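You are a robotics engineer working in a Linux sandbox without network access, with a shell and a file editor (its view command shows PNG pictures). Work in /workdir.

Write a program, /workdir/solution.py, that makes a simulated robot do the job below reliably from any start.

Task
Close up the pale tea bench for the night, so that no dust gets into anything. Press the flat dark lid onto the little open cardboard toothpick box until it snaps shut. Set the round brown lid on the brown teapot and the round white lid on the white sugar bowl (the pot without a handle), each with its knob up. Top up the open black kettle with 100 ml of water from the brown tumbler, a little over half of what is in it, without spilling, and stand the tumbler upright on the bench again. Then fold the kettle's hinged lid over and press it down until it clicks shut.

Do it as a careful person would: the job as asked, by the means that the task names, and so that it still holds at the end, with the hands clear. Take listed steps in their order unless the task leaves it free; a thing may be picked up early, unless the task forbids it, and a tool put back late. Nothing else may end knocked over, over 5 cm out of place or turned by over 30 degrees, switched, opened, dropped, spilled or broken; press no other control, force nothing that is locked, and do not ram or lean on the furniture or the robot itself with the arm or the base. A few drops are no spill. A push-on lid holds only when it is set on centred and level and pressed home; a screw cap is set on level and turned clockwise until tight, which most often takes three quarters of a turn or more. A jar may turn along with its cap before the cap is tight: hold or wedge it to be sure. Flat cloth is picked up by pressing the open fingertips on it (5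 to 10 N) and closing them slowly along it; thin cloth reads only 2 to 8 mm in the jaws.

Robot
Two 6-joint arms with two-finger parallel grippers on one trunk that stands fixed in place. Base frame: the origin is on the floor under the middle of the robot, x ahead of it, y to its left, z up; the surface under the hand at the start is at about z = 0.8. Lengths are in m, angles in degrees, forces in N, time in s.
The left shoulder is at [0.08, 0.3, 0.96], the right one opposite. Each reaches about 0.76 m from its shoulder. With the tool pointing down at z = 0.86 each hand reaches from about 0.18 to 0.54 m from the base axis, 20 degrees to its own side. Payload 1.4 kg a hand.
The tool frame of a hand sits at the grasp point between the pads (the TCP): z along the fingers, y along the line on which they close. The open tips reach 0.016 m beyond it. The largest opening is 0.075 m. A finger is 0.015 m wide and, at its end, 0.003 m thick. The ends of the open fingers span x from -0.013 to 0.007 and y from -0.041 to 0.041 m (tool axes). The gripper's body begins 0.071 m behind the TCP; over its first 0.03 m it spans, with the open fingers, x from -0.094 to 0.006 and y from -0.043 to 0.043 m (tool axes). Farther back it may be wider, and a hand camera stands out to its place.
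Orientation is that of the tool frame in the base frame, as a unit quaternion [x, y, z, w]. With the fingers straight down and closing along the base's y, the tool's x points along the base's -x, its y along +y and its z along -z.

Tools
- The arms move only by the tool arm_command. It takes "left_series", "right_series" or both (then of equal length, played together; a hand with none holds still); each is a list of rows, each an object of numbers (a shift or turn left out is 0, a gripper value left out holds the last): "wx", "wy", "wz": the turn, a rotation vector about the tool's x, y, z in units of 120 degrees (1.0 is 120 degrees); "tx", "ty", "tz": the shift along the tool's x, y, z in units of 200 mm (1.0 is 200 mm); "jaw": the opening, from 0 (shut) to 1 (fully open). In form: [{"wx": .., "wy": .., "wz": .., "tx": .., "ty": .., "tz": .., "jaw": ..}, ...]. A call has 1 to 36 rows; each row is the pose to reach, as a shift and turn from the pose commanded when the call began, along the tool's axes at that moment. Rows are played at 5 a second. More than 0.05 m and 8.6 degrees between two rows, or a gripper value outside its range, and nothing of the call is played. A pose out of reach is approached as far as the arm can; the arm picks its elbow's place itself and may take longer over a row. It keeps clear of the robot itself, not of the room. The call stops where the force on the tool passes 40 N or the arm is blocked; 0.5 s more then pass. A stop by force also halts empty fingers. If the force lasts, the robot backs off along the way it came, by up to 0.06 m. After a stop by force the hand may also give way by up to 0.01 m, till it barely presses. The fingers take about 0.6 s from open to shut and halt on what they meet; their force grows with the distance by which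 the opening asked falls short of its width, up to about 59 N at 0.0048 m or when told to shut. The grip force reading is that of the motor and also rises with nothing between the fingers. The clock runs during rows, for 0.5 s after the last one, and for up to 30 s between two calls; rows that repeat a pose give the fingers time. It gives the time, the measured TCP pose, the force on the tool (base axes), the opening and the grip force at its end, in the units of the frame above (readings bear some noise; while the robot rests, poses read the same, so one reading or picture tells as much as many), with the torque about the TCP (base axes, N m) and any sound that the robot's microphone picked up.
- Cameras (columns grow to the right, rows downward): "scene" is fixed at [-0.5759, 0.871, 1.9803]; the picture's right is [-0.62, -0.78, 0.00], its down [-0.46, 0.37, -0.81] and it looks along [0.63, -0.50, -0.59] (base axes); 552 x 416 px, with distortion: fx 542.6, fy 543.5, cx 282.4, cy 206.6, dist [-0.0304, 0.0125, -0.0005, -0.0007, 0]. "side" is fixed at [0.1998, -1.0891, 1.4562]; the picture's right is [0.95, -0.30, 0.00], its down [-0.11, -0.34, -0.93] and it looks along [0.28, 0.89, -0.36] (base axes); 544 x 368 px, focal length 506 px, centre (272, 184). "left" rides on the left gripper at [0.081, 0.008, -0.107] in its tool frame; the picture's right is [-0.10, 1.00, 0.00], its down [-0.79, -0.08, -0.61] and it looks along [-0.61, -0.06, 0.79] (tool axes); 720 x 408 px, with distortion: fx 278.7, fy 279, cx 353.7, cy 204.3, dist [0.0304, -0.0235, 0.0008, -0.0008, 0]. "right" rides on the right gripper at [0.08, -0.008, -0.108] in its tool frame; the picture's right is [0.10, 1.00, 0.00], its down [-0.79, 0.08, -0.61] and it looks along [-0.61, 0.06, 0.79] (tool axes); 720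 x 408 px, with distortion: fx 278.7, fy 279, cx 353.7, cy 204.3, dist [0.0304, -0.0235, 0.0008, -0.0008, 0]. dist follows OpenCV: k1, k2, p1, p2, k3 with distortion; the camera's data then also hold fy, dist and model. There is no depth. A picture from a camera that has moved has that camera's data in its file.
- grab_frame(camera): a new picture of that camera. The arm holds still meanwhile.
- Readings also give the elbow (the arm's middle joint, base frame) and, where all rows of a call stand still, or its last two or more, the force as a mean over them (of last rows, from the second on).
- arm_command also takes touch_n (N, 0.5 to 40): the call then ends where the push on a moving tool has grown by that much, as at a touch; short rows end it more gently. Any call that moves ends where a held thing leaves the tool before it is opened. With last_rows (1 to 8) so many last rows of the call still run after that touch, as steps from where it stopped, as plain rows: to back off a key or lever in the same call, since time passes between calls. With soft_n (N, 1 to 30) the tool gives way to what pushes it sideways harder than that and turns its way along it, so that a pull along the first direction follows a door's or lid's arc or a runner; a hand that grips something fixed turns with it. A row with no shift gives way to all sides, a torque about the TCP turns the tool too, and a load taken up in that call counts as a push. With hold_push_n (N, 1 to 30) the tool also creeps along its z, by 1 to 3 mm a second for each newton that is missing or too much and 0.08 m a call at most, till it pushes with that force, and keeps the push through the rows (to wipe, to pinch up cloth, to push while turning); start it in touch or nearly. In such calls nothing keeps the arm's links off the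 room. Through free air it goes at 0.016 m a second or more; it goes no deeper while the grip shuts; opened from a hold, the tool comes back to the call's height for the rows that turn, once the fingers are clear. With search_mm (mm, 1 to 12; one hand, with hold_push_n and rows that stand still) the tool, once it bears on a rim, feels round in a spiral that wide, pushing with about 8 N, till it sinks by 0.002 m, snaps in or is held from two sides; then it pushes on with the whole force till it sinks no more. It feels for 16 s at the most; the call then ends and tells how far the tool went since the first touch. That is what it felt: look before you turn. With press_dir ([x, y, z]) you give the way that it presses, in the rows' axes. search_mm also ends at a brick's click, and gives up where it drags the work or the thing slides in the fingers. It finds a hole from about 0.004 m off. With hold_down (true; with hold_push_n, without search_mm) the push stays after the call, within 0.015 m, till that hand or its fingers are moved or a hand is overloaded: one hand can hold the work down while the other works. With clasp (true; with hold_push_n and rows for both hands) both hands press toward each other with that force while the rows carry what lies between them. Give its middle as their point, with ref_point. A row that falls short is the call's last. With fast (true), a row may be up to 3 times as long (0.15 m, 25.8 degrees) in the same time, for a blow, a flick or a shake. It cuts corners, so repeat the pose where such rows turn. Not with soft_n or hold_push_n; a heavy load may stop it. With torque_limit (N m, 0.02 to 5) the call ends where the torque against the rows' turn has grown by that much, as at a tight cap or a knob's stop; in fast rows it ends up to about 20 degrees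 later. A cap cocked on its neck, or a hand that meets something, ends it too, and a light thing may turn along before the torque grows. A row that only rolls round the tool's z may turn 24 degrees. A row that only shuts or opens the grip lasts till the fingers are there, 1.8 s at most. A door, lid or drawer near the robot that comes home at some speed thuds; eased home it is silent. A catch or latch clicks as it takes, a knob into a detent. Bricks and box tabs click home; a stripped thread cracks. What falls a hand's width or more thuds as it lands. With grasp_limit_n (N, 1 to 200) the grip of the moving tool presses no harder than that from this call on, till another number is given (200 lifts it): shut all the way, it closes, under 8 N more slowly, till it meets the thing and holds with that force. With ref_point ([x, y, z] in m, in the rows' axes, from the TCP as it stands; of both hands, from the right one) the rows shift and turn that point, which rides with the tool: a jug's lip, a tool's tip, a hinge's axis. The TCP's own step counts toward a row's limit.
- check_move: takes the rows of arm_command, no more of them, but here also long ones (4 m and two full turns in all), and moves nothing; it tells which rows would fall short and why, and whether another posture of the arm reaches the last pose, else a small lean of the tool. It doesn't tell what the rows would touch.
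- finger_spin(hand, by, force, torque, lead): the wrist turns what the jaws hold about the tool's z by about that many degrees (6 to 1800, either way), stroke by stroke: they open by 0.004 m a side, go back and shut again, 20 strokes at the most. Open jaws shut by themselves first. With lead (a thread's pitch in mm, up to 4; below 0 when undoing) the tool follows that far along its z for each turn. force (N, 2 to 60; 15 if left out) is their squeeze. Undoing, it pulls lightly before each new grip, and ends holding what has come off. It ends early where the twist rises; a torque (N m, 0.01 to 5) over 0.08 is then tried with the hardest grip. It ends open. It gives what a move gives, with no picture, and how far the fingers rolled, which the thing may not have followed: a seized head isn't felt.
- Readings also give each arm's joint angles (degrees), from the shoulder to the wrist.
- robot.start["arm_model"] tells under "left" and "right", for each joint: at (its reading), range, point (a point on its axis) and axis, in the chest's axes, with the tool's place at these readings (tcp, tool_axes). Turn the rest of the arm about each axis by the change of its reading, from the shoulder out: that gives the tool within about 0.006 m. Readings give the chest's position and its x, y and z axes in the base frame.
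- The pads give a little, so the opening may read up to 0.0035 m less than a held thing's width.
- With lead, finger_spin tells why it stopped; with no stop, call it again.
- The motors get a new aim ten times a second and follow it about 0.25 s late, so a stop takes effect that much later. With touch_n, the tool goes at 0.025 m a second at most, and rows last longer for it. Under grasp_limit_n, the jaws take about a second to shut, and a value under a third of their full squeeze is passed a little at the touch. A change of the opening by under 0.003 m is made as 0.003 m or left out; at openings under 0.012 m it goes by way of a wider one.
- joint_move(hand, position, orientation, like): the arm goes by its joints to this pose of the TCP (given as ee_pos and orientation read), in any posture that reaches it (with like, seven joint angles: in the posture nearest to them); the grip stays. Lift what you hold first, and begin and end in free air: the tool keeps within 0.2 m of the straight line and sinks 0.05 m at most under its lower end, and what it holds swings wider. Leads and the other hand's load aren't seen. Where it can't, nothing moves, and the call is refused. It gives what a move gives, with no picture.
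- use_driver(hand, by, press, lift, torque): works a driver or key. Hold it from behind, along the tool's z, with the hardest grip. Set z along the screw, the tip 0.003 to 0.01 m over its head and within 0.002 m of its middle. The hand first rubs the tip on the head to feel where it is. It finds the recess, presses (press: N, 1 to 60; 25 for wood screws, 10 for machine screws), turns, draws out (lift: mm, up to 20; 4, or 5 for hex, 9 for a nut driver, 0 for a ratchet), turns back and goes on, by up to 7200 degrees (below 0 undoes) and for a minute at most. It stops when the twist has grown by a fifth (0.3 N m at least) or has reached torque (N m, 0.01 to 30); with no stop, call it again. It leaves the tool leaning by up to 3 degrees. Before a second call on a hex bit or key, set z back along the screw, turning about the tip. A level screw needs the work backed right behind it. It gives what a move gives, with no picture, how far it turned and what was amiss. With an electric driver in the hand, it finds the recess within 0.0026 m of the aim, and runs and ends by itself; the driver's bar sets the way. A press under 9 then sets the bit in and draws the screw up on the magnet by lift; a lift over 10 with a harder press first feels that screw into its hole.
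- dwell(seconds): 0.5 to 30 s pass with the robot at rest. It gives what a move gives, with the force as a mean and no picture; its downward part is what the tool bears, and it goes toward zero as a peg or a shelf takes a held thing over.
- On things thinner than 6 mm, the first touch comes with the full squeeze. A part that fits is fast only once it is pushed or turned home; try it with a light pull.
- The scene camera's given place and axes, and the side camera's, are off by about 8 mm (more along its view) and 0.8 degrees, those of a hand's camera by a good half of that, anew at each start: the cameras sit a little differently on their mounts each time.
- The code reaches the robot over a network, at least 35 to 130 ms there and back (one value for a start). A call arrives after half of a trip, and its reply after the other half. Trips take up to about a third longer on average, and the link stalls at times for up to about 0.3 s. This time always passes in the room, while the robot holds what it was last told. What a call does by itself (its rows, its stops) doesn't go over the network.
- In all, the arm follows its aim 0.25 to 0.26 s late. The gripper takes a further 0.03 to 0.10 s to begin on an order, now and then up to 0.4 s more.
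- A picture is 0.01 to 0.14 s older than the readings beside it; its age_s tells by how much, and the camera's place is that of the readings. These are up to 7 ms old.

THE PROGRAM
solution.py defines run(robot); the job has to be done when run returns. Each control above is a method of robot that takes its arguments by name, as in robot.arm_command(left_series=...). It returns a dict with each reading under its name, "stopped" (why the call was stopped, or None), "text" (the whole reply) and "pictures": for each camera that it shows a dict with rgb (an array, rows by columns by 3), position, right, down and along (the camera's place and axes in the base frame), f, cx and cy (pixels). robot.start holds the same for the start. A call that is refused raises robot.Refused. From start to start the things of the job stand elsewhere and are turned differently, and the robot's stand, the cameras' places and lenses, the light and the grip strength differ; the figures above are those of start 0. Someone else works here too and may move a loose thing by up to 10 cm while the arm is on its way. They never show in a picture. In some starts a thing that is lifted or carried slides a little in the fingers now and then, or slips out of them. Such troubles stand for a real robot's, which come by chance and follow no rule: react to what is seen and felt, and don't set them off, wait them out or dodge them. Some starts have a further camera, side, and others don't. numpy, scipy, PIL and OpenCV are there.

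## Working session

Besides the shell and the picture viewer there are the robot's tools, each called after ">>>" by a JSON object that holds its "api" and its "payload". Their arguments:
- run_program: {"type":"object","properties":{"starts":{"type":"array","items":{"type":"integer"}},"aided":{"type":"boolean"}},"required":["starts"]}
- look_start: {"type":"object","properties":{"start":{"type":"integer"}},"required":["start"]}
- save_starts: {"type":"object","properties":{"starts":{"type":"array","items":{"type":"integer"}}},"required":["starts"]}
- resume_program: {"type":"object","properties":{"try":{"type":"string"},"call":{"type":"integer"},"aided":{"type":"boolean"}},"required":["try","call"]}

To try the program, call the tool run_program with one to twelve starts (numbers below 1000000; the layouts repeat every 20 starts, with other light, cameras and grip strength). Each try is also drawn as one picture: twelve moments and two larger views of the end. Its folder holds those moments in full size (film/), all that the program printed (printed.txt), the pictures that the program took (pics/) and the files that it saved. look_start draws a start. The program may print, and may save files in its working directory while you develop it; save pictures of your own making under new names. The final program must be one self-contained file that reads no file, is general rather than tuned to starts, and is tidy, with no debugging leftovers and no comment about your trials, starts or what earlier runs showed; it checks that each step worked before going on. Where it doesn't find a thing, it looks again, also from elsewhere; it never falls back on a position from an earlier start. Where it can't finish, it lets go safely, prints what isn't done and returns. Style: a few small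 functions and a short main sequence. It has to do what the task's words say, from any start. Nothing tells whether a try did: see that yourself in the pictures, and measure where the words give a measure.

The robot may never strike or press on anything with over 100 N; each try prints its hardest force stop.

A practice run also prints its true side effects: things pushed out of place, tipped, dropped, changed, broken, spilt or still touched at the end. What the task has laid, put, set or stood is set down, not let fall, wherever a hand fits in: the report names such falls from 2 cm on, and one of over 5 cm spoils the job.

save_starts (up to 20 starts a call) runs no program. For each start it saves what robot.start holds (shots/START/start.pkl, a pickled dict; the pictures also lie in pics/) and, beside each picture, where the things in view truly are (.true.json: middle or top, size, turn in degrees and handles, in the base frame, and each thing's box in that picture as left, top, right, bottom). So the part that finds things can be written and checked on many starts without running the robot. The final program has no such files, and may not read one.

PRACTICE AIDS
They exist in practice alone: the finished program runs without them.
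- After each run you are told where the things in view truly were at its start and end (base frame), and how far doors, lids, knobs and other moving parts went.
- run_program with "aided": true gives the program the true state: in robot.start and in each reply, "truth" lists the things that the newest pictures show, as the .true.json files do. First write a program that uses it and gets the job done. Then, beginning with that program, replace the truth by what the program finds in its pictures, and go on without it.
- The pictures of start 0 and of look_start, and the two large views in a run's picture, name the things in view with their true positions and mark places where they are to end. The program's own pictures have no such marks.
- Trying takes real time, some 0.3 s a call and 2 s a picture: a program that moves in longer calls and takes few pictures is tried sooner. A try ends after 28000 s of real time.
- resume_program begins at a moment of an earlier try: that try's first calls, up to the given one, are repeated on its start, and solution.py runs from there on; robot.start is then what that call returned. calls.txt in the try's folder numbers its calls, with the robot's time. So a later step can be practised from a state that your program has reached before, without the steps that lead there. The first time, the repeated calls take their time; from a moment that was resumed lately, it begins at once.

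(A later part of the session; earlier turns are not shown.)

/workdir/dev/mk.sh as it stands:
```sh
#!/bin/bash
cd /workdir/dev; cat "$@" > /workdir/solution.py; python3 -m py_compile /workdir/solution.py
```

```bash
cd /workdir; ls; cd src; ls; wc -l *.py; cat mk.sh
```

```text
__pycache__
dev
pics
runs
shots
solution.py
src
start0
view
K.pkl
Q.pkl
V.pkl
a_geo.py
b_view.py
c_scene.py
d_arm.py
dv.py
e_job.py
e_pour.py
ed.py
lib.py
mk.sh
t0.py
t1.py
t10.py
t11.py
t12.py
t13.py
t2.py
t3.py
t4.py
t5.py
t6.py
t7.py
t8.py
t9.py
tap.py
x1.py
x2.py
x3.py
x4.py
x5.py
   146 a_geo.py
   156 b_view.py
   158 c_scene.py
   207 d_arm.py
    50 dv.py
   237 e_job.py
   210 e_pour.py
     7 ed.py
  1114 lib.py
    13 t0.py
     8 t1.py
     7 t10.py
     8 t11.py
    13 t12.py
    16 t13.py
    22 t2.py
    19 t3.py
    28 t4.py
    27 t5.py
    17 t6.py
    17 t7.py
    12 t8.py
    16 t9.py
    49 tap.py
    11 x1.py
    23 x2.py
    30 x3.py
    30 x4.py
    40 x5.py
  2691 total
#!/bin/bash
cd /workdir/src; cat a_geo.py b_view.py c_scene.py d_arm.py $(ls e_*.py 2>/dev/null) > lib.py; cat lib.py "$@" > /workdir/solution.py; python3 -m py_compile /workdir/solution.py
```

```bash
cd /workdir/src; cat a_geo.py b_view.py
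```

```text
"""Close up the tea bench: shut the toothpick box, lid both pots, top up the kettle and shut it.

Things are found by fitting their outlines in the hand cameras' pictures. The same fits tell how
far each hand truly lies from its readings. Poses are 4 x 4 matrices in the base frame.
"""
from contextlib import suppress
from itertools import islice

import cv2
import numpy as np
from numpy.linalg import inv, norm
from scipy.spatial import ConvexHull
from scipy.spatial.transform import Rotation

BENCH = 0.8
JAW = 0.075
JOINTS = [0, 1, 3, 4, 5, 6]
GIVE = 1 / np.array([80, 80, 80, 25, 10, 10])  # radians that each joint yields per N m
X, Y, Z = np.eye(3)


class Trouble(Exception):
    """A step can't go on as planned."""


# ---------------------------------------------------------------- geometry

def frame(p=(0, 0, 0), axes=np.eye(3)):
    pose = np.eye(4)
    pose[:3, :3], pose[:3, 3] = axes, p
    return pose


def shift(x=0.0, y=0.0, z=0.0):
    return frame((x, y, z))


def spin(vector):
    return cv2.Rodrigues(np.array(vector, float))[0]


def turn(axis, degrees):
    return frame(axes=spin(axis * np.radians(degrees)))


def pointing(yaw, lean):
    """Tool axes with the fingers swung from straight down toward the heading yaw."""
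    return turn(Z, yaw) @ turn(Y, 180 - lean)


def place(pose, points):
    return np.asarray(points) @ pose[:3, :3].T + pose[:3, 3]


def nudge(pose, step):
    return frame(pose[:3, 3] + step[:3], spin(step[3:]) @ pose[:3, :3])


def gap(a, b):
    """The shift and the rotation vector that nudge pose a onto pose b."""
    return np.r_[b[:3, 3] - a[:3, 3], cv2.Rodrigues(b[:3, :3] @ a[:3, :3].T)[0].ravel()]


def tilt(pose):
    return np.degrees(np.arccos(np.clip(pose[2, 2], -1, 1)))


def spread(mm, degrees):
    return np.diag(np.r_[np.ones(3) * mm / 1000, np.ones(3) * np.radians(degrees)] ** 2)


PLAY = spread(1.5, 0.4)  # what joint offsets don't explain of a hand's error
SEAT = spread(0.3, 0.3)  # how far a standing thing may differ from its model


def grid(*axes):
    return np.stack(np.meshgrid(*axes), -1).reshape(-1, len(axes))


# ---------------------------------------------------------------- shapes: convex parts, given in mm

def lathe(*profile):
    a = np.linspace(0, 2 * np.pi, 40, endpoint=False)
    return np.vstack([np.c_[r * np.cos(a), r * np.sin(a), z + 0 * a] for r, z in profile]) / 1000


def block(x, y, z):
    return grid(x, y, z) / 1000


def tube(*knots):
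    ball = lathe(*[(np.cos(a), np.sin(a)) for a in np.linspace(-1.57, 1.57, 5)])[::5]
    balls = [np.array([x, 0, z]) / 1000 + r * ball for x, z, r in knots]
    return [np.vstack(pair) for pair in zip(balls, balls[1:])]


def fingers(width):
    cuts = [[[front, inner, z], [front, outer, z], [back, inner / 2, z], [back, inner / 2 + 1, z]]
            for z, front, back, inner, outer in ((16, 5.9, -2.1, 0, 3.7), (-7.6, 5.9, -21.9, 0.2, 7.1),
                                                 (-37.4, 6.8, -45.1, 2.6, 18.3), (-56, 7.7, -66, 5, 25))]
    return [(np.array(a + b) / 1000 + Y * width / 2) * [1, side, 1]
            for side in (1, -1) for a, b in zip(cuts, cuts[1:])]


def palm(width):
    reach = width * 500 + 27
    return [block((9, -94), (-reach, reach), (-56, -68)), block((8, -94), (-50, 50), (-66, -95))]


def hand_balls(width):
    """Balls (x, y, z, radius) that fill the gripper, its camera and the wrist."""
    half = width * 500
    sides = [(1, half + 2, 11, 5), (-4, half + 2, 0, 8), (-12, half + 3, -16, 14), (-18, half + 5, -38, 19),
             (-15, 27, -76, 25), (-45, 27, -76, 27), (-73, 27, -80, 25)]
    middle = [(83, 0, -111, 24), (35, 0, -135, 20), (-43, 0, -125, 42), (-43, 0, -175, 42), (-108, 0, -175, 45)]
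    return np.vstack([sides, np.array(sides) * [1, -1, 1, 1], middle]) / 1000


def hinge(angle):
    return shift(0.062, 0, 0.215) @ turn(Y, angle)


OPEN = 82
FLAP = np.maximum(lathe((50, -6), (55.5, -2), (55.5, 1.5), (45, 4.5), (25, 7.5)), [-0.047, -1, -1]) - X * 0.059
KNOB = [part - X * 0.0746 for part in (lathe((5.5, 17), (10.8, 20.3), (11, 23.5), (8, 26.5)), lathe((4.8, 6), (4.8, 18)))]
SHAPES = {  # name: colour cue, roughness of the model in mm, degrees after which it looks the same (0: round), parts
    "sugar lid": ("white", 0.3, 0, [lathe((38.7, 7.7), (38.7, 9.7), (24, 15.4), (8, 19.5)), lathe((5.3, 19), (5.3, 28)),
                                    lathe((6, 26.5), (9.3, 30), (9.3, 33), (6, 35.9))]),
    "teapot lid": ("red", 0.8, 0, [lathe((34, 6.4), (34, 7.9), (22, 14.4), (6, 19.4)), lathe((27.5, 0), (27.5, 7)),
                                   lathe((4.1, 19), (4.1, 25)), lathe((4, 24.4), (7.9, 27.4), (7.9, 29.4), (4.5, 32.4))]),
    "box lid": ("dark", 0.3, 180, [block((-31, 31), (-18.5, 18.5), (0, 8))]),
    "box": ("dark", 0.3, 180, [block((-30, 30), (-17.5, 17.5), (0, 20))]),
    "sugar bowl": ("white", 1.6, 0, [lathe((28.4, 0), (35.8, 11), (42.3, 24), (43.8, 34), (42.8, 42), (40, 51), (37.8, 58)),
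                                     lathe((39.1, 60.5), (39.1, 64.4), (37.6, 65.9))]),
    "teapot": ("red", 2.0, 0, [lathe((34.3, 0), (42, 13), (51.4, 30), (55.5, 46), (53.6, 62), (48.9, 78), (37.5, 90)),
                               lathe((34.5, 90), (34.5, 93.5))]),
    "tumbler": ("smoke", 1.6, 0, [lathe((26.3, 0), (28.1, 3), (29.9, 45), (31.7, 87), (33.5, 128.5), (33, 130))]),
    "kettle": ("dark", 2.0, 360, [lathe((78.5, 22), (69.5, 115), (58.5, 211.5)), lathe((87.8, 0), (89.6, 15.3), (87.5, 23.5))]
               + tube((60, 195, 11.3), (105, 195.5, 11.3), (121, 176, 11.3), (127, 85, 11.3), (112, 59, 11.3), (71, 56, 11.3))
               + tube((-50, 178, 17), (-75, 208, 5.3)) + [place(hinge(OPEN), FLAP)]),
    "kettle's knob": ("dark", 1.0, 360, [place(hinge(OPEN), part) for part in KNOB]),
}
KEEP_OFF = {  # the teapot's handle and spout; the kettle's switch, and the towel, warmer and tray that stand beside it
    "teapot": [lathe((102, 0), (102, 88))],
    "kettle": [block((25, 68), (-108, -55), (25, 52)), block((-290, -160), (-235, -85), (0, 20)),
               block((-760, -360), (-80, 250), (0, 380)), block((550, 970), (-240, 40), (0, 60))]}


# ---------------------------------------------------------------- pictures

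class View:
    """An undistorted picture, its colour cues and the pose of its camera."""

    def __init__(self, picture):
        self.f, self.centre = picture["f"], np.array([picture["cx"], picture["cy"]])
        ideal = np.array([[self.f, 0, picture["cx"]], [0, self.f, picture["cy"]], [0, 0, 1]])
        lens = ideal.copy()
        lens[1, 1] = picture.get("fy", self.f)
        rows, columns = picture["rgb"].shape[:2]
        u, v = cv2.initUndistortRectifyMap(lens, np.array(picture.get("dist", [0] * 5), float), None, ideal,
                                           (columns, rows), cv2.CV_32FC1)
        self.rgb = cv2.remap(cv2.GaussianBlur(picture["rgb"].astype(np.float32), (0, 0), 0.6), u, v, cv2.INTER_LINEAR)
        self.free = ((u > 3) & (u < columns - 4) & (v > 3) & (v < rows - 4)).astype(np.float32)
        axes = np.array([picture["right"], picture["down"], picture["along"]]).T
        self.pose = frame(picture["position"], Rotation.from_matrix(axes).as_matrix())
        self.grey = self.rgb[..., 1].copy()
        self.cues, self.dim = {"dark": -self.grey}, 0.08 * np.percentile(self.grey, 90)

    def bench_colour(self):
        spots = grid(np.linspace(0.35, 0.7, 40), np.linspace(-0.4, 0.45, 80), [BENCH])
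        pixels = self.project(spots)
        colours = self.read(self.rgb, pixels[self.read(self.free, pixels) > 0.99]) + 1
        colours = colours[colours[:, 1] > np.percentile(colours[:, 1], 40)]
        unclipped = colours[:, 0] < max(250, np.percentile(colours[:, 0], 10) + 0.1)
        return np.median(colours[unclipped] / colours[unclipped, 1:2], 0)

    def set_cues(self, bench):
        """Cues that are nought on the bench, in light and shadow alike."""
        self.cues["red"] = (2.5 * (self.rgb[..., 0] / bench[0] - self.grey)).astype(np.float32)
        self.cues["white"] = (2.5 * (self.rgb[..., 2] / bench[2] - self.grey)).astype(np.float32)
        self.cues["smoke"], self.cues["water"] = self.cues["red"] - self.grey, self.cues["white"] / 2 - self.cues["red"]

    def local(self, points):
        return (points - self.pose[:3, 3]) @ self.pose[:3, :3]

    def project(self, points):
        c = self.local(points)
        return np.where(c[..., 2:] > 0.01, self.f * c[..., :2] / np.maximum(c[..., 2:], 0.01) + self.centre, -999)

    def read(self, image, pixels):
        if not pixels.size:
            return np.zeros(pixels.shape[:-1] + image.shape[2:])
        table = pixels.reshape(len(pixels), -1, 2).astype(np.float32)
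        return cv2.remap(image, table, None, cv2.INTER_LINEAR).reshape(pixels.shape[:-1] + image.shape[2:])

    def hull(self, points):
        points = points[self.local(points)[:, 2] > 0.01]
        pixels = self.project(points)
        corners = cv2.convexHull(pixels.astype(np.float32), returnPoints=False).ravel() if len(points) > 2 else []
        return points[corners], pixels[corners]

    def paint(self, parts, grow):
        mask = np.zeros(self.grey.shape, np.uint8)
        for _, pixels in map(self.hull, parts):
            if len(pixels):
                cv2.fillPoly(mask, [pixels.round().astype(np.int32)], 1)
        return cv2.dilate(mask, np.ones((2 * grow + 1,) * 2, np.uint8))

    def outline(self, parts, count=120):
        """Points on the silhouette, as dense as count round the first part, and its normals in the picture."""
        hulls = [(points, pixels, np.roll(pixels, -1, 0) - pixels) for points, pixels in map(self.hull, parts) if len(points) > 2]
        if not hulls:
            return np.zeros((0, 3)), np.zeros((0, 2))
        pitch = max(1.5, norm(hulls[0][2], axis=1).sum() / count)
        outward = [sides[:, ::-1] * [1, -1] / (norm(sides, axis=1)[:, None] + 1e-9) for _, _, sides in hulls]
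        spots, normals = [], []
        for k, (points, pixels, sides) in enumerate(hulls):
            way = np.r_[0, np.cumsum(norm(sides, axis=1))]
            i, share = np.divmod(np.interp(np.arange(pitch / 2, way[-1], pitch), way, np.arange(len(way))), 1)
            i = i.astype(int) % len(points)
            j = (i + 1) % len(points)
            beside = pixels[i] + sides[i] * share[:, None] + 1.5 * outward[k][i]
            keep = np.ones(len(i), bool)
            for other in set(range(len(hulls))) - {k}:
                keep &= ((hulls[other][1] * outward[other]).sum(1) - beside @ outward[other].T).min(1) < 0
            depth = self.local(points)[:, 2]
            share = share * depth[i] / (share * depth[i] + (1 - share) * depth[j])
            spots.append((points[i] + (points[j] - points[i]) * share[:, None])[keep])
            normals.append(outward[k][i][keep])
        return np.vstack(spots), np.vstack(normals)

    def contrast(self, pixels, normals, cue, width):
        """How well each of several placings of an outline parts the cue from its surroundings."""
        inner, outer = pixels - width * normals, pixels + width * normals
        step = self.read(self.cues[cue], inner) - self.read(self.cues[cue], outer)
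        light = self.read(self.grey, inner) + self.read(self.grey, outer) + 2 * self.dim
        return ((np.clip(step / light / 0.2, -0.5, 1) - 0.3) * self.read(self.free, pixels)).sum(-1)

    def edges(self, pixels, normals, cue, reach):
        """The offset along each normal to the clearest edge within reach, and its strength."""
        offsets = np.arange(-reach - 1.5, reach + 1.6, 0.5)
        lines = pixels[:, None] + normals[:, None] * offsets[:, None]
        along = (normals[:, ::-1] * [1, -1])[:, None]
        values = sum(self.read(self.cues[cue], lines + k * along) for k in (-1, 0, 1)) / 3
        grey = self.read(self.grey, lines)
        steps = values[:, :-4] - values[:, 4:]
        left, middle, right, offsets = steps[:, :-2], steps[:, 1:-1], steps[:, 2:], offsets[3:-3]
        strength = middle / ((grey[:, 1:-5] + grey[:, 5:-1]) / 2 + self.dim) * ((middle >= left) & (middle > right))
        best = np.arange(len(pixels)), (strength * (1 - 0.4 * (offsets / reach) ** 2)).argmax(1)
        peak = 0.25 * (left - right)[best] / np.minimum((left - 2 * middle + right)[best], -1e-6)
        return offsets[best[1]] + np.clip(peak, -0.5, 0.5), strength[best]

    def slopes(self, points, normals, pivot):
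        """Pixels that each outline point moves outward for a nudge about the pivot."""
        c = self.local(points)
        push = np.c_[normals, -(normals * c[:, :2]).sum(1) / c[:, 2]] * self.f / c[:, 2:] @ self.pose[:3, :3].T
        return np.c_[push, np.cross(points - pivot, push)]


class Fit:
    """The pose near a guess at which the parts' outline lies on the picture's edges."""

    def __init__(self, view, parts, cue, rough, guess, prior, start=np.zeros(6), reaches=(6, 5, 4, 3, 3, 3)):
        self.step, self.cov, self.pose = start, prior, guess
        self.quality = self.shown = self.strain = 0.0
        for reach in reaches:
            pose = nudge(guess, self.step)
            points, normals = view.outline([place(pose, part) for part in parts])
            free = view.read(view.free, view.project(points)) > 0.99
            if free.sum() < 12:
                self.quality = self.shown = 0.0
                return
            points, normals = points[free], normals[free]
            offsets, strength = view.edges(view.project(points), normals, cue, reach)
            slopes, found = view.slopes(points, normals, pose[:3, 3]), strength > 0.1
            slack = np.hypot(0.7, rough / 1000 * norm(slopes[:, :3], axis=1))
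            wanted, miss = offsets + slopes @ self.step, offsets
            for _ in range(4):
                weighed = slopes.T * found / (1 + (miss / (0.3 * reach)) ** 2) / (2 * slack) ** 2
                self.cov = inv(inv(prior) + weighed @ slopes)
                self.step = self.cov @ weighed @ wanted
                miss = wanted - slopes @ self.step
            self.quality, self.shown = np.mean(found / (1 + (miss / slack) ** 4)), free.mean()
        self.pose = nudge(guess, self.step)
        self.strain = np.sqrt(self.step @ inv(prior) @ self.step)

    def good(self, quality, shown):
        return self.quality > quality and self.shown > shown and self.strain < 4


def camera_mount(view, tool, width):
    """Where the camera truly sits in the tool frame, from the outline of the fingertips."""
    view.pose = inv(tool) @ view.pose
    parts = fingers(width)
    view.free = view.free * (1 - view.paint(palm(width) + [part for part in parts if part[:, 2].max() < -0.03], 0))
    points, normals = view.outline(parts)
    steps = grid(*[np.linspace(-0.012, 0.012, 17)] * 2, [-0.005, 0, 0.005]) @ view.pose[:3, :3].T
    best = steps[view.contrast(view.project(points + steps[:, None]), normals, "dark", 3).argmax()]
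    prior = spread(4, 0.3)
    centred = [part - view.pose[:3, 3] for part in parts]
    fit = Fit(view, centred, "dark", 0.2, frame(view.pose[:3, 3]), prior, np.r_[best, 0, 0, 0], (8, 6, 4, 3, 2, 2))
    return frame(view.pose[:3, 3]) @ inv(fit.pose) @ view.pose
```

```bash
cd /workdir/src; cat c_scene.py d_arm.py
```

```text
# ---------------------------------------------------------------- what is known of the bench

class Thing:
    def __init__(self, scene, name, slot):
        self.scene, self.name, self.slot = scene, name, slot
        self.cue, self.rough, self.period, parts = SHAPES[name]
        self.reshape(parts)
        self.stands = self.sure = False
        self.loose = True
        self.wanted = 0.86 if self.rough < 1 else 0.7

    @property
    def pose(self):
        x, y, yaw = self.scene.state[self.slot]
        return frame((x, y, BENCH), spin(Z * yaw))

    def reshape(self, parts):
        self.parts = parts
        self.walls = [np.unique(ConvexHull(part).equations.round(5), axis=0) for part in parts + KEEP_OFF.get(self.name, [])]

    def distance(self, points):
        points = place(inv(self.pose), points)
        return np.min([(points @ walls[:, :3].T + walls[:, 3]).max(1) for walls in self.walls], 0)

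    def solids(self):
        pose = self.pose
        return [place(pose, part) for part in self.parts]

    def fit(self, view, guess, prior, **options):
        return Fit(view, self.parts, self.cue, self.rough, guess, prior, **options)

    def placings(self, view, parts, spots, yaws, width, count):
        """The most promising (x, y, yaw) among these spots and turns."""
        spots = spots[view.read(view.free, view.project(spots + Z * parts[0][:, 2].mean())) > 0]
        cells = np.unique(np.round((spots - spots[:1]) / 0.08), axis=0, return_inverse=True)[1].ravel()
        ranked = []
        for cell in set(cells):
            group = spots[cells == cell]
            middle, tries = group.mean(0), []
            pixels = max(2, width * view.f / view.local(middle)[2])
            for yaw in yaws:
                points, normals = view.outline([place(frame(middle, spin(Z * yaw)), part) for part in parts], count)
                if len(points):
                    scores = view.contrast(view.project(points + (group - middle)[:, None]), normals, self.cue, pixels)
                    tries.append((scores.max(), *group[scores.argmax(), :2], yaw))
            ranked += sorted(tries)[-1:]
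        return [np.array(entry[1:]) for entry in sorted(ranked, reverse=True)[:5] if entry[0] > 0.1 * count]

    def guesses(self, view, radius):
        """Likely (x, y, yaw) within radius of where it was: first by the body, then by handle and spout."""
        pitch = np.ptp(self.parts[0][:, 1]) / 7
        spots = grid(np.arange(0.2, 0.8, pitch), np.arange(-0.5, 0.5, pitch), [BENCH])
        spots = spots[norm(spots - self.pose[:3, 3], axis=1) < radius]
        if self.period < 360:
            return self.placings(view, self.parts, spots, np.radians(np.arange(0, self.period or 1, 15)), pitch * 0.8, 24)
        rough = self.placings(view, self.parts[:2], spots, [0], pitch * 0.8, 24)
        steps = np.linspace(-pitch, pitch, 11)
        yaws = np.radians(np.arange(0, 360, 7.5))
        return [guess for x, y, _ in rough[:2]
                for guess in self.placings(view, self.parts, grid(x + steps, y + steps, [BENCH]), yaws, 0.004, 60)[:1]]


class Scene:
    """A Kalman filter over the errors of both arms' readings and the places of the things."""

    def __init__(self):
        self.state = np.zeros(30 + 3 * len(SHAPES))
        self.cov = np.diag(np.r_[np.tile(np.r_[np.radians([1, 1.5, 1.5, 3, 3, 3]) ** 2, [0.003 ** 2] * 3, np.diag(PLAY)], 2),
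                                 np.ones(3 * len(SHAPES))])
        self.things = {name: Thing(self, name, np.arange(3) + 30 + 3 * i) for i, name in enumerate(SHAPES)}
        self.knob = self.things.pop("kettle's knob")
        self.knob.slot = self.things["kettle"].slot
        self.arms, self.heard, self.lid_angle, self.water = [], "", OPEN, []

    def swing_lid(self, angle):
        kettle, self.lid_angle = self.things["kettle"], angle
        kettle.reshape(kettle.parts[:-1] + [place(hinge(angle), FLAP)])
        self.knob.reshape([place(hinge(angle), part) for part in KNOB])

    def standing(self, but=()):
        return [thing for thing in self.things.values() if thing.stands and thing not in but]

    def fade(self, slot, kept, variance):
        """Forgets part of what is known of these states."""
        self.cov[slot] *= kept
        self.cov[:, slot] *= kept
        self.cov[slot, slot] += (1 - kept ** 2) * variance

    def link(self, arm, thing, position):
        """How the pose of a thing, as the arm's camera sees it, depends on the state."""
        lever = np.eye(6)
        lever[:3, 3:] = np.cross(np.eye(3), position - arm.pose[:3, 3]).T
        matrix = np.zeros((6, len(self.state)))
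        matrix[:, thing.slot] = np.eye(6)[:, [0, 1, 5]]
        matrix[:, arm.slot] = -lever @ arm.drift(arm.q)
        return matrix

    def learn(self, link, fit):
        prior = link @ self.cov @ link.T + SEAT
        gain = self.cov @ link.T @ inv(prior)
        self.state += gain @ fit.step
        self.cov -= gain @ (prior - fit.cov) @ gain.T

    def aim(self, view, arm, thing):
        view.pose = arm.pose @ arm.mount
        hidden = [part for other in self.standing([thing]) if other.sure for part in other.solids()]
        hidden += [place(other.pose, part) for other in self.arms if other is not arm
                   for part in fingers(other.width) + palm(other.width)]
        view.free = view.clear * (1 - view.paint(hidden, 3))

    def track(self, view, arm, thing):
        """Looks for a thing where it should be; doubts that place if it shows clearly and is empty."""
        self.aim(view, arm, thing)
        link = self.link(arm, thing, thing.pose[:3, 3])
        prior = link @ self.cov @ link.T + SEAT
        steps = np.linspace(-2.5, 2.5, 13) * np.sqrt(prior[0, 0] + prior[1, 1])
        here = self.state[thing.slot]
        guesses = thing.placings(view, thing.parts, grid(here[0] + steps, here[1] + steps, [BENCH]), here[2:], 0.003, 40)
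        fit = thing.fit(view, thing.pose, prior, start=np.r_[(guesses + [here])[0][:2] - here[:2], 0, 0, 0, 0])
        if fit.good(thing.wanted - 0.1, 0.4):
            self.learn(link, fit)
            thing.sure = True
            return True
        thing.sure &= not (fit.shown > 0.7 and (fit.quality < thing.wanted - 0.25 or fit.strain > 4))
        return False

    def search(self, view, arm, thing, radius):
        """Looks for a thing within radius of where it was."""
        self.aim(view, arm, thing)
        loose = np.array([0.03, 0.03, 0.3 if thing.period else 1e-3]) ** 2
        tries = []
        for guess in thing.guesses(view, radius):
            pose = frame((*guess[:2], BENCH), spin(Z * guess[2]))
            link = self.link(arm, thing, pose[:3, 3])
            prior = link[:, arm.slot] @ self.cov[np.ix_(arm.slot, arm.slot)] @ link[:, arm.slot].T + SEAT
            prior[[0, 1, 5], [0, 1, 5]] += loose
            fit = thing.fit(view, pose, prior, reaches=(10, 8, 6, 5, 4, 3, 3, 3))
            if fit.good(thing.wanted, 0.55 if thing.period == 360 else 0.7):
                tries.append((fit.quality, guess, link, fit))
        if tries:
            _, self.state[thing.slot], link, fit = max(tries, key=lambda entry: entry[0])
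            self.fade(thing.slot, 0, loose)
            self.learn(link, fit)
            thing.sure = thing.stands = True
        return bool(tries)

    def look(self, arm, target=None):
        """Takes a picture, and learns from all that it shows. Tells whether the target was seen."""
        view = arm.picture()
        if target:
            self.cov[target.slot, target.slot] += np.array([0.002, 0.002, 0.03 * bool(target.period)]) ** 2
        seen = [thing for thing in self.standing() + [self.knob] * (target is self.knob) if self.track(view, arm, thing)]
        seen += [thing for thing in self.things.values()
                 if thing.loose and (not thing.sure or thing is target and thing not in seen) and self.search(view, arm, thing, 2)]
        return target in seen



# ---------------------------------------------------------------- the arms

class Arm:
    """One arm. Its poses are true ones: the readings, put right by what the scene has learnt."""

    def __init__(self, robot, scene, side):
        self.robot, self.scene, self.side = robot, scene, side
        self.slot = np.arange(15) + 15 * len(scene.arms)
        scene.arms.append(self)
        model, chest = robot.start["arm_model"][side], robot.start["chest position"]
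        self.zero, self.limits = np.radians(model["at"])[JOINTS], np.radians(model["range"])[JOINTS]
        self.pivots, self.axes = np.array(model["point"])[JOINTS] + chest, np.array(model["axis"])[JOINTS]
        self.axes /= norm(self.axes, axis=1)[:, None]
        self.tool = frame(np.add(model["tcp"], chest), Rotation.from_matrix(np.array(model["tool_axes"]).T).as_matrix())
        self.zero_slopes = self.chain(self.zero)[1] * np.c_[[1, 1, 1, 0, 0, 0]]
        self.q, self.thing, self.held, self.bench_colour = self.zero, None, None, None
        self.read(robot.start)
        self.command = self.reading
        self.mount = camera_mount(View(robot.start["pictures"][side]), self.reading, self.width)

    def chain(self, q):
        """The tool's pose as read at these joint angles, its Jacobian and the joints' places."""
        link, pivots, axes = np.eye(4), [], []
        for pivot, axis, angle in zip(self.pivots, self.axes, q - self.zero):
            pivots.append(link[:3, :3] @ pivot + link[:3, 3])
            axes.append(link[:3, :3] @ axis)
            swing = spin(axis * angle)
            link = link @ frame(pivot - swing @ pivot, swing)
        pose = link @ self.tool
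        return pose, np.c_[np.cross(axes, pose[:3, 3] - pivots), axes].T, np.array(pivots)

    def drift(self, q):
        """How the tool's error follows from joint offsets, a fixed shift and the play at this posture."""
        return np.c_[self.chain(q)[1] - self.zero_slopes, np.eye(6)[:, :3], np.eye(6)]

    def true(self, q):
        return nudge(self.chain(q)[0], self.drift(q) @ self.scene.state[self.slot])

    @property
    def pose(self):
        return self.true(self.q)

    @property
    def load(self):
        return [place(self.held, part) for part in self.thing.parts] if self.thing else []

    def solve(self, goal, q=None, model=None):
        """Joint angles that bring the tool to the goal, or None."""
        q, weights = self.q if q is None else q, np.array([1, 1, 1, 0.3, 0.3, 0.3])
        for _ in range(30):
            miss = gap((model or self.true)(q), goal) * weights
            if norm(miss) < 3e-5:
                return q
            slopes = self.chain(q)[1] * weights[:, None]
            step = np.linalg.solve(slopes.T @ slopes + 1e-4 * np.eye(6), slopes.T @ miss)
            q = np.clip(q + step / max(1, np.abs(step).max() / 0.5), *(self.limits + [0.03, -0.03]).T)
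        return None

    def heading(self, point):
        return np.degrees(np.arctan2(*(point[:2] - self.pivots[0, :2])[::-1]))

    def read(self, reply):
        value = lambda name: np.array(reply[f"{self.side}_{name}"], float)
        self.reading = frame(value("ee_pos"), Rotation.from_quat(value("orientation")).as_matrix())
        self.width, self.force = float(value("grip_width")), value("ft_force")
        q = np.radians(value("joint angles"))[JOINTS]
        finer = self.solve(self.reading, q, lambda q: self.chain(q)[0])
        kept = np.exp(-norm(q - self.q) / 0.8)
        self.scene.state[self.slot[9:]] *= kept
        self.scene.fade(self.slot[9:], kept, np.diag(PLAY))
        self.q = q if finer is None else finer
        return reply

    def send(self, moves, jaw=None, **options):
        """Sends rows, given as poses relative to the last command."""
        rows = []
        for move in moves:
            step = gap(np.eye(4), move) / np.repeat([0.2, np.radians(120)], 3)
            rows.append(dict(zip(("tx", "ty", "tz", "wx", "wy", "wz"), map(float, step))))
            if jaw is not None:
                rows[-1]["jaw"] = float(np.clip(jaw / JAW, 0, 1))
        try:
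            reply = self.read(self.robot.arm_command(**{self.side + "_series": rows}, **options))
        except self.robot.Refused as refusal:
            raise Trouble(f"a move was refused: {refusal}")
        self.command = self.reading if reply["stopped"] else self.command @ moves[-1]
        self.scene.heard += "".join(line for line in reply["text"].splitlines() if line.startswith("heard"))
        if reply["stopped"]:
            raise Trouble(f"the {self.side} arm was stopped: {reply['stopped']}")

    def play(self, path):
        """Goes through joint postures, counted from where the tool is read to be."""
        for first in range(0, len(path), 36):
            self.send([inv(self.reading) @ self.chain(q)[0] for q in path[first:first + 36]])

    def bear(self, force):
        """Tenses the joints so that the tool, if it can't move, exerts this much more force."""
        step = GIVE * (force @ self.chain(self.q)[1][:3])
        self.play([self.q + step * share for share in (0.3, 0.7, 1)])

    def relax(self):
        """Takes the command back to where the tool is, so that it presses on nothing."""
        step = gap(np.eye(4), inv(self.command) @ self.reading)
        self.send([nudge(np.eye(4), step * share) for share in (0.25, 0.5, 0.75, 1)])

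    def timed(self, postures, pace):
        """Rows along a chain of postures that start and end gently; pace 1 is 0.15 m a second at most."""
        fine = np.vstack([np.linspace(a, b, 8, endpoint=False) for a, b in zip(postures, postures[1:])] + [postures[-1]])
        poses = [self.chain(q)[0] for q in fine]
        steps = [gap(a, b) for a, b in zip(poses, poses[1:])]
        way = np.cumsum([0] + [max(norm(s[:3]) / 0.03, norm(s[3:]) / 0.11, 1e-6) for s in steps])
        share = np.linspace(0, 1, int(1.5 * way[-1] / pace) + 2)[1:]
        return np.array([np.interp(share ** 2 * (3 - 2 * share) * way[-1], way, joint) for joint in fine.T]).T

    def follow(self, poses, pace=1.0):
        postures = [self.q]
        for pose in poses:
            postures.append(self.solve(pose, postures[-1]))
            if postures[-1] is None:
                raise Trouble(f"a pose is out of the {self.side} arm's reach")
        self.play(self.timed(postures, pace))

    def line(self, goal, pace=1.0):
        start = self.pose
        step = gap(start, goal)
        shares = np.linspace(0, 1, int(norm(step * [1, 1, 1, 0.2, 0.2, 0.2]) / 0.015) + 2)[1:]
        self.follow([nudge(start, step * share) for share in shares], pace)

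    def settle(self, goal, mm, height_mm=None, degrees=0.8, tries=10):
        """Works the soft joints onto the goal; tells whether they got there."""
        for left in range(tries, -1, -1):
            miss = gap(self.pose, goal)
            if norm(miss[:2]) < mm / 1000 and abs(miss[2]) < (height_mm or mm) / 1000 and norm(miss[3:]) < np.radians(degrees):
                return True
            if left:
                self.line(goal)
        return False

    def set_jaws(self, width, **options):
        self.send([np.eye(4)] * 4, width, **options)

    def balls(self, q, width):
        """Centres and radii of balls that fill the arm and its load, and which of them may come down to the bench."""
        pose, pivots = self.true(q), self.chain(q)[2]
        hand = np.vstack([hand_balls(width)] + [np.c_[part, np.zeros(len(part))][::len(part) // 60 + 1] for part in self.load])
        links = np.vstack([np.linspace(pivots[2], pivots[3], 5), (pivots[1] + pivots[2]) / 2])
        radii = np.r_[hand[:, 3], [0.045] * len(links)]
        return np.r_[place(pose, hand[:, :3]), links], radii, radii < 0.02

    def clearance(self, postures, but=(), width=None, landing=False):
        """The least room that the arm and its load leave to the bench, the things and the other arm."""
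        centres, radii, low = map(np.concatenate, zip(*[self.balls(q, width or self.width) for q in postures]))
        other = next(arm for arm in self.scene.arms if arm is not self)
        other_centres, other_radii, _ = other.balls(other.q, other.width)
        rooms = [thing.distance(centres) for thing in self.scene.standing(but)]
        rooms.append((norm(centres[:, None] - other_centres, axis=2) - other_radii).min(1))
        rooms.append(centres[:, 2] - BENCH + landing * low)
        return (np.min(rooms, 0) - radii).min()

    def go(self, goal, pace=1.0):
        """Goes to the goal by the shortest way that keeps clear of all that is known."""
        end = self.solve(goal)
        if end is None:
            raise Trouble(f"a pose is out of the {self.side} arm's reach")
        ways = [[self.q, end]]
        for up, back in ((0.04, 0), (0.08, 0.03), (0.04, 0.08), (0.12, 0.08), (0.08, 0.15), (0.16, 0.15), (0.1, 0.25)):
            stops = []
            for q in (self.q, (self.q + end) / 2, end):
                pose = self.true(q)
                heading = turn(Z, self.heading(pose[:3, 3]))
                stops.append(self.solve(nudge(pose, np.r_[place(heading, (-back, 0, up)), 0, 0, 0]), q))
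            ways += [[self.q, *via, end] for via in (stops[1:2], stops[::2]) if all(q is not None for q in via)]
        wanted = min(0.035, self.clearance([self.q, end]) - 0.002)
        rooms = []
        for way in ways:
            rooms.append(self.clearance(self.timed(way, 1.0)))
            if rooms[-1] >= wanted:
                break
        if max(rooms) < min(wanted, 0.008):
            raise Trouble(f"the {self.side} arm finds no clear way")
        self.play(self.timed(ways[int(np.argmax(rooms))], pace))

    def picture(self):
        view = View(self.robot.grab_frame(camera=self.side)["pictures"][self.side])
        view.pose = self.mount
        view.free = view.clear = view.free * (1 - view.paint(fingers(self.width) + palm(self.width), 4))
        view.unladen = view.free
        view.free = view.clear = view.free * (1 - view.paint(self.load, 5))
        view.pose = self.pose @ self.mount
        if self.bench_colour is None:
            self.bench_colour = view.bench_colour()
        view.set_cues(self.bench_colour)
        return view

    def around(self, heading, radius, height, lean):
        """A pose at this heading and distance from the arm's foot."""
        return shift(*self.pivots[0, :2], height) @ turn(Z, heading) @ shift(radius) @ pointing(0, lean)

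    @property
    def home(self):
        return self.around(0, 0.2, BENCH + 0.22, 15)

    def park(self):
        if norm(gap(self.pose, self.home)[:3]) > 0.03:
            self.go(self.home)
```

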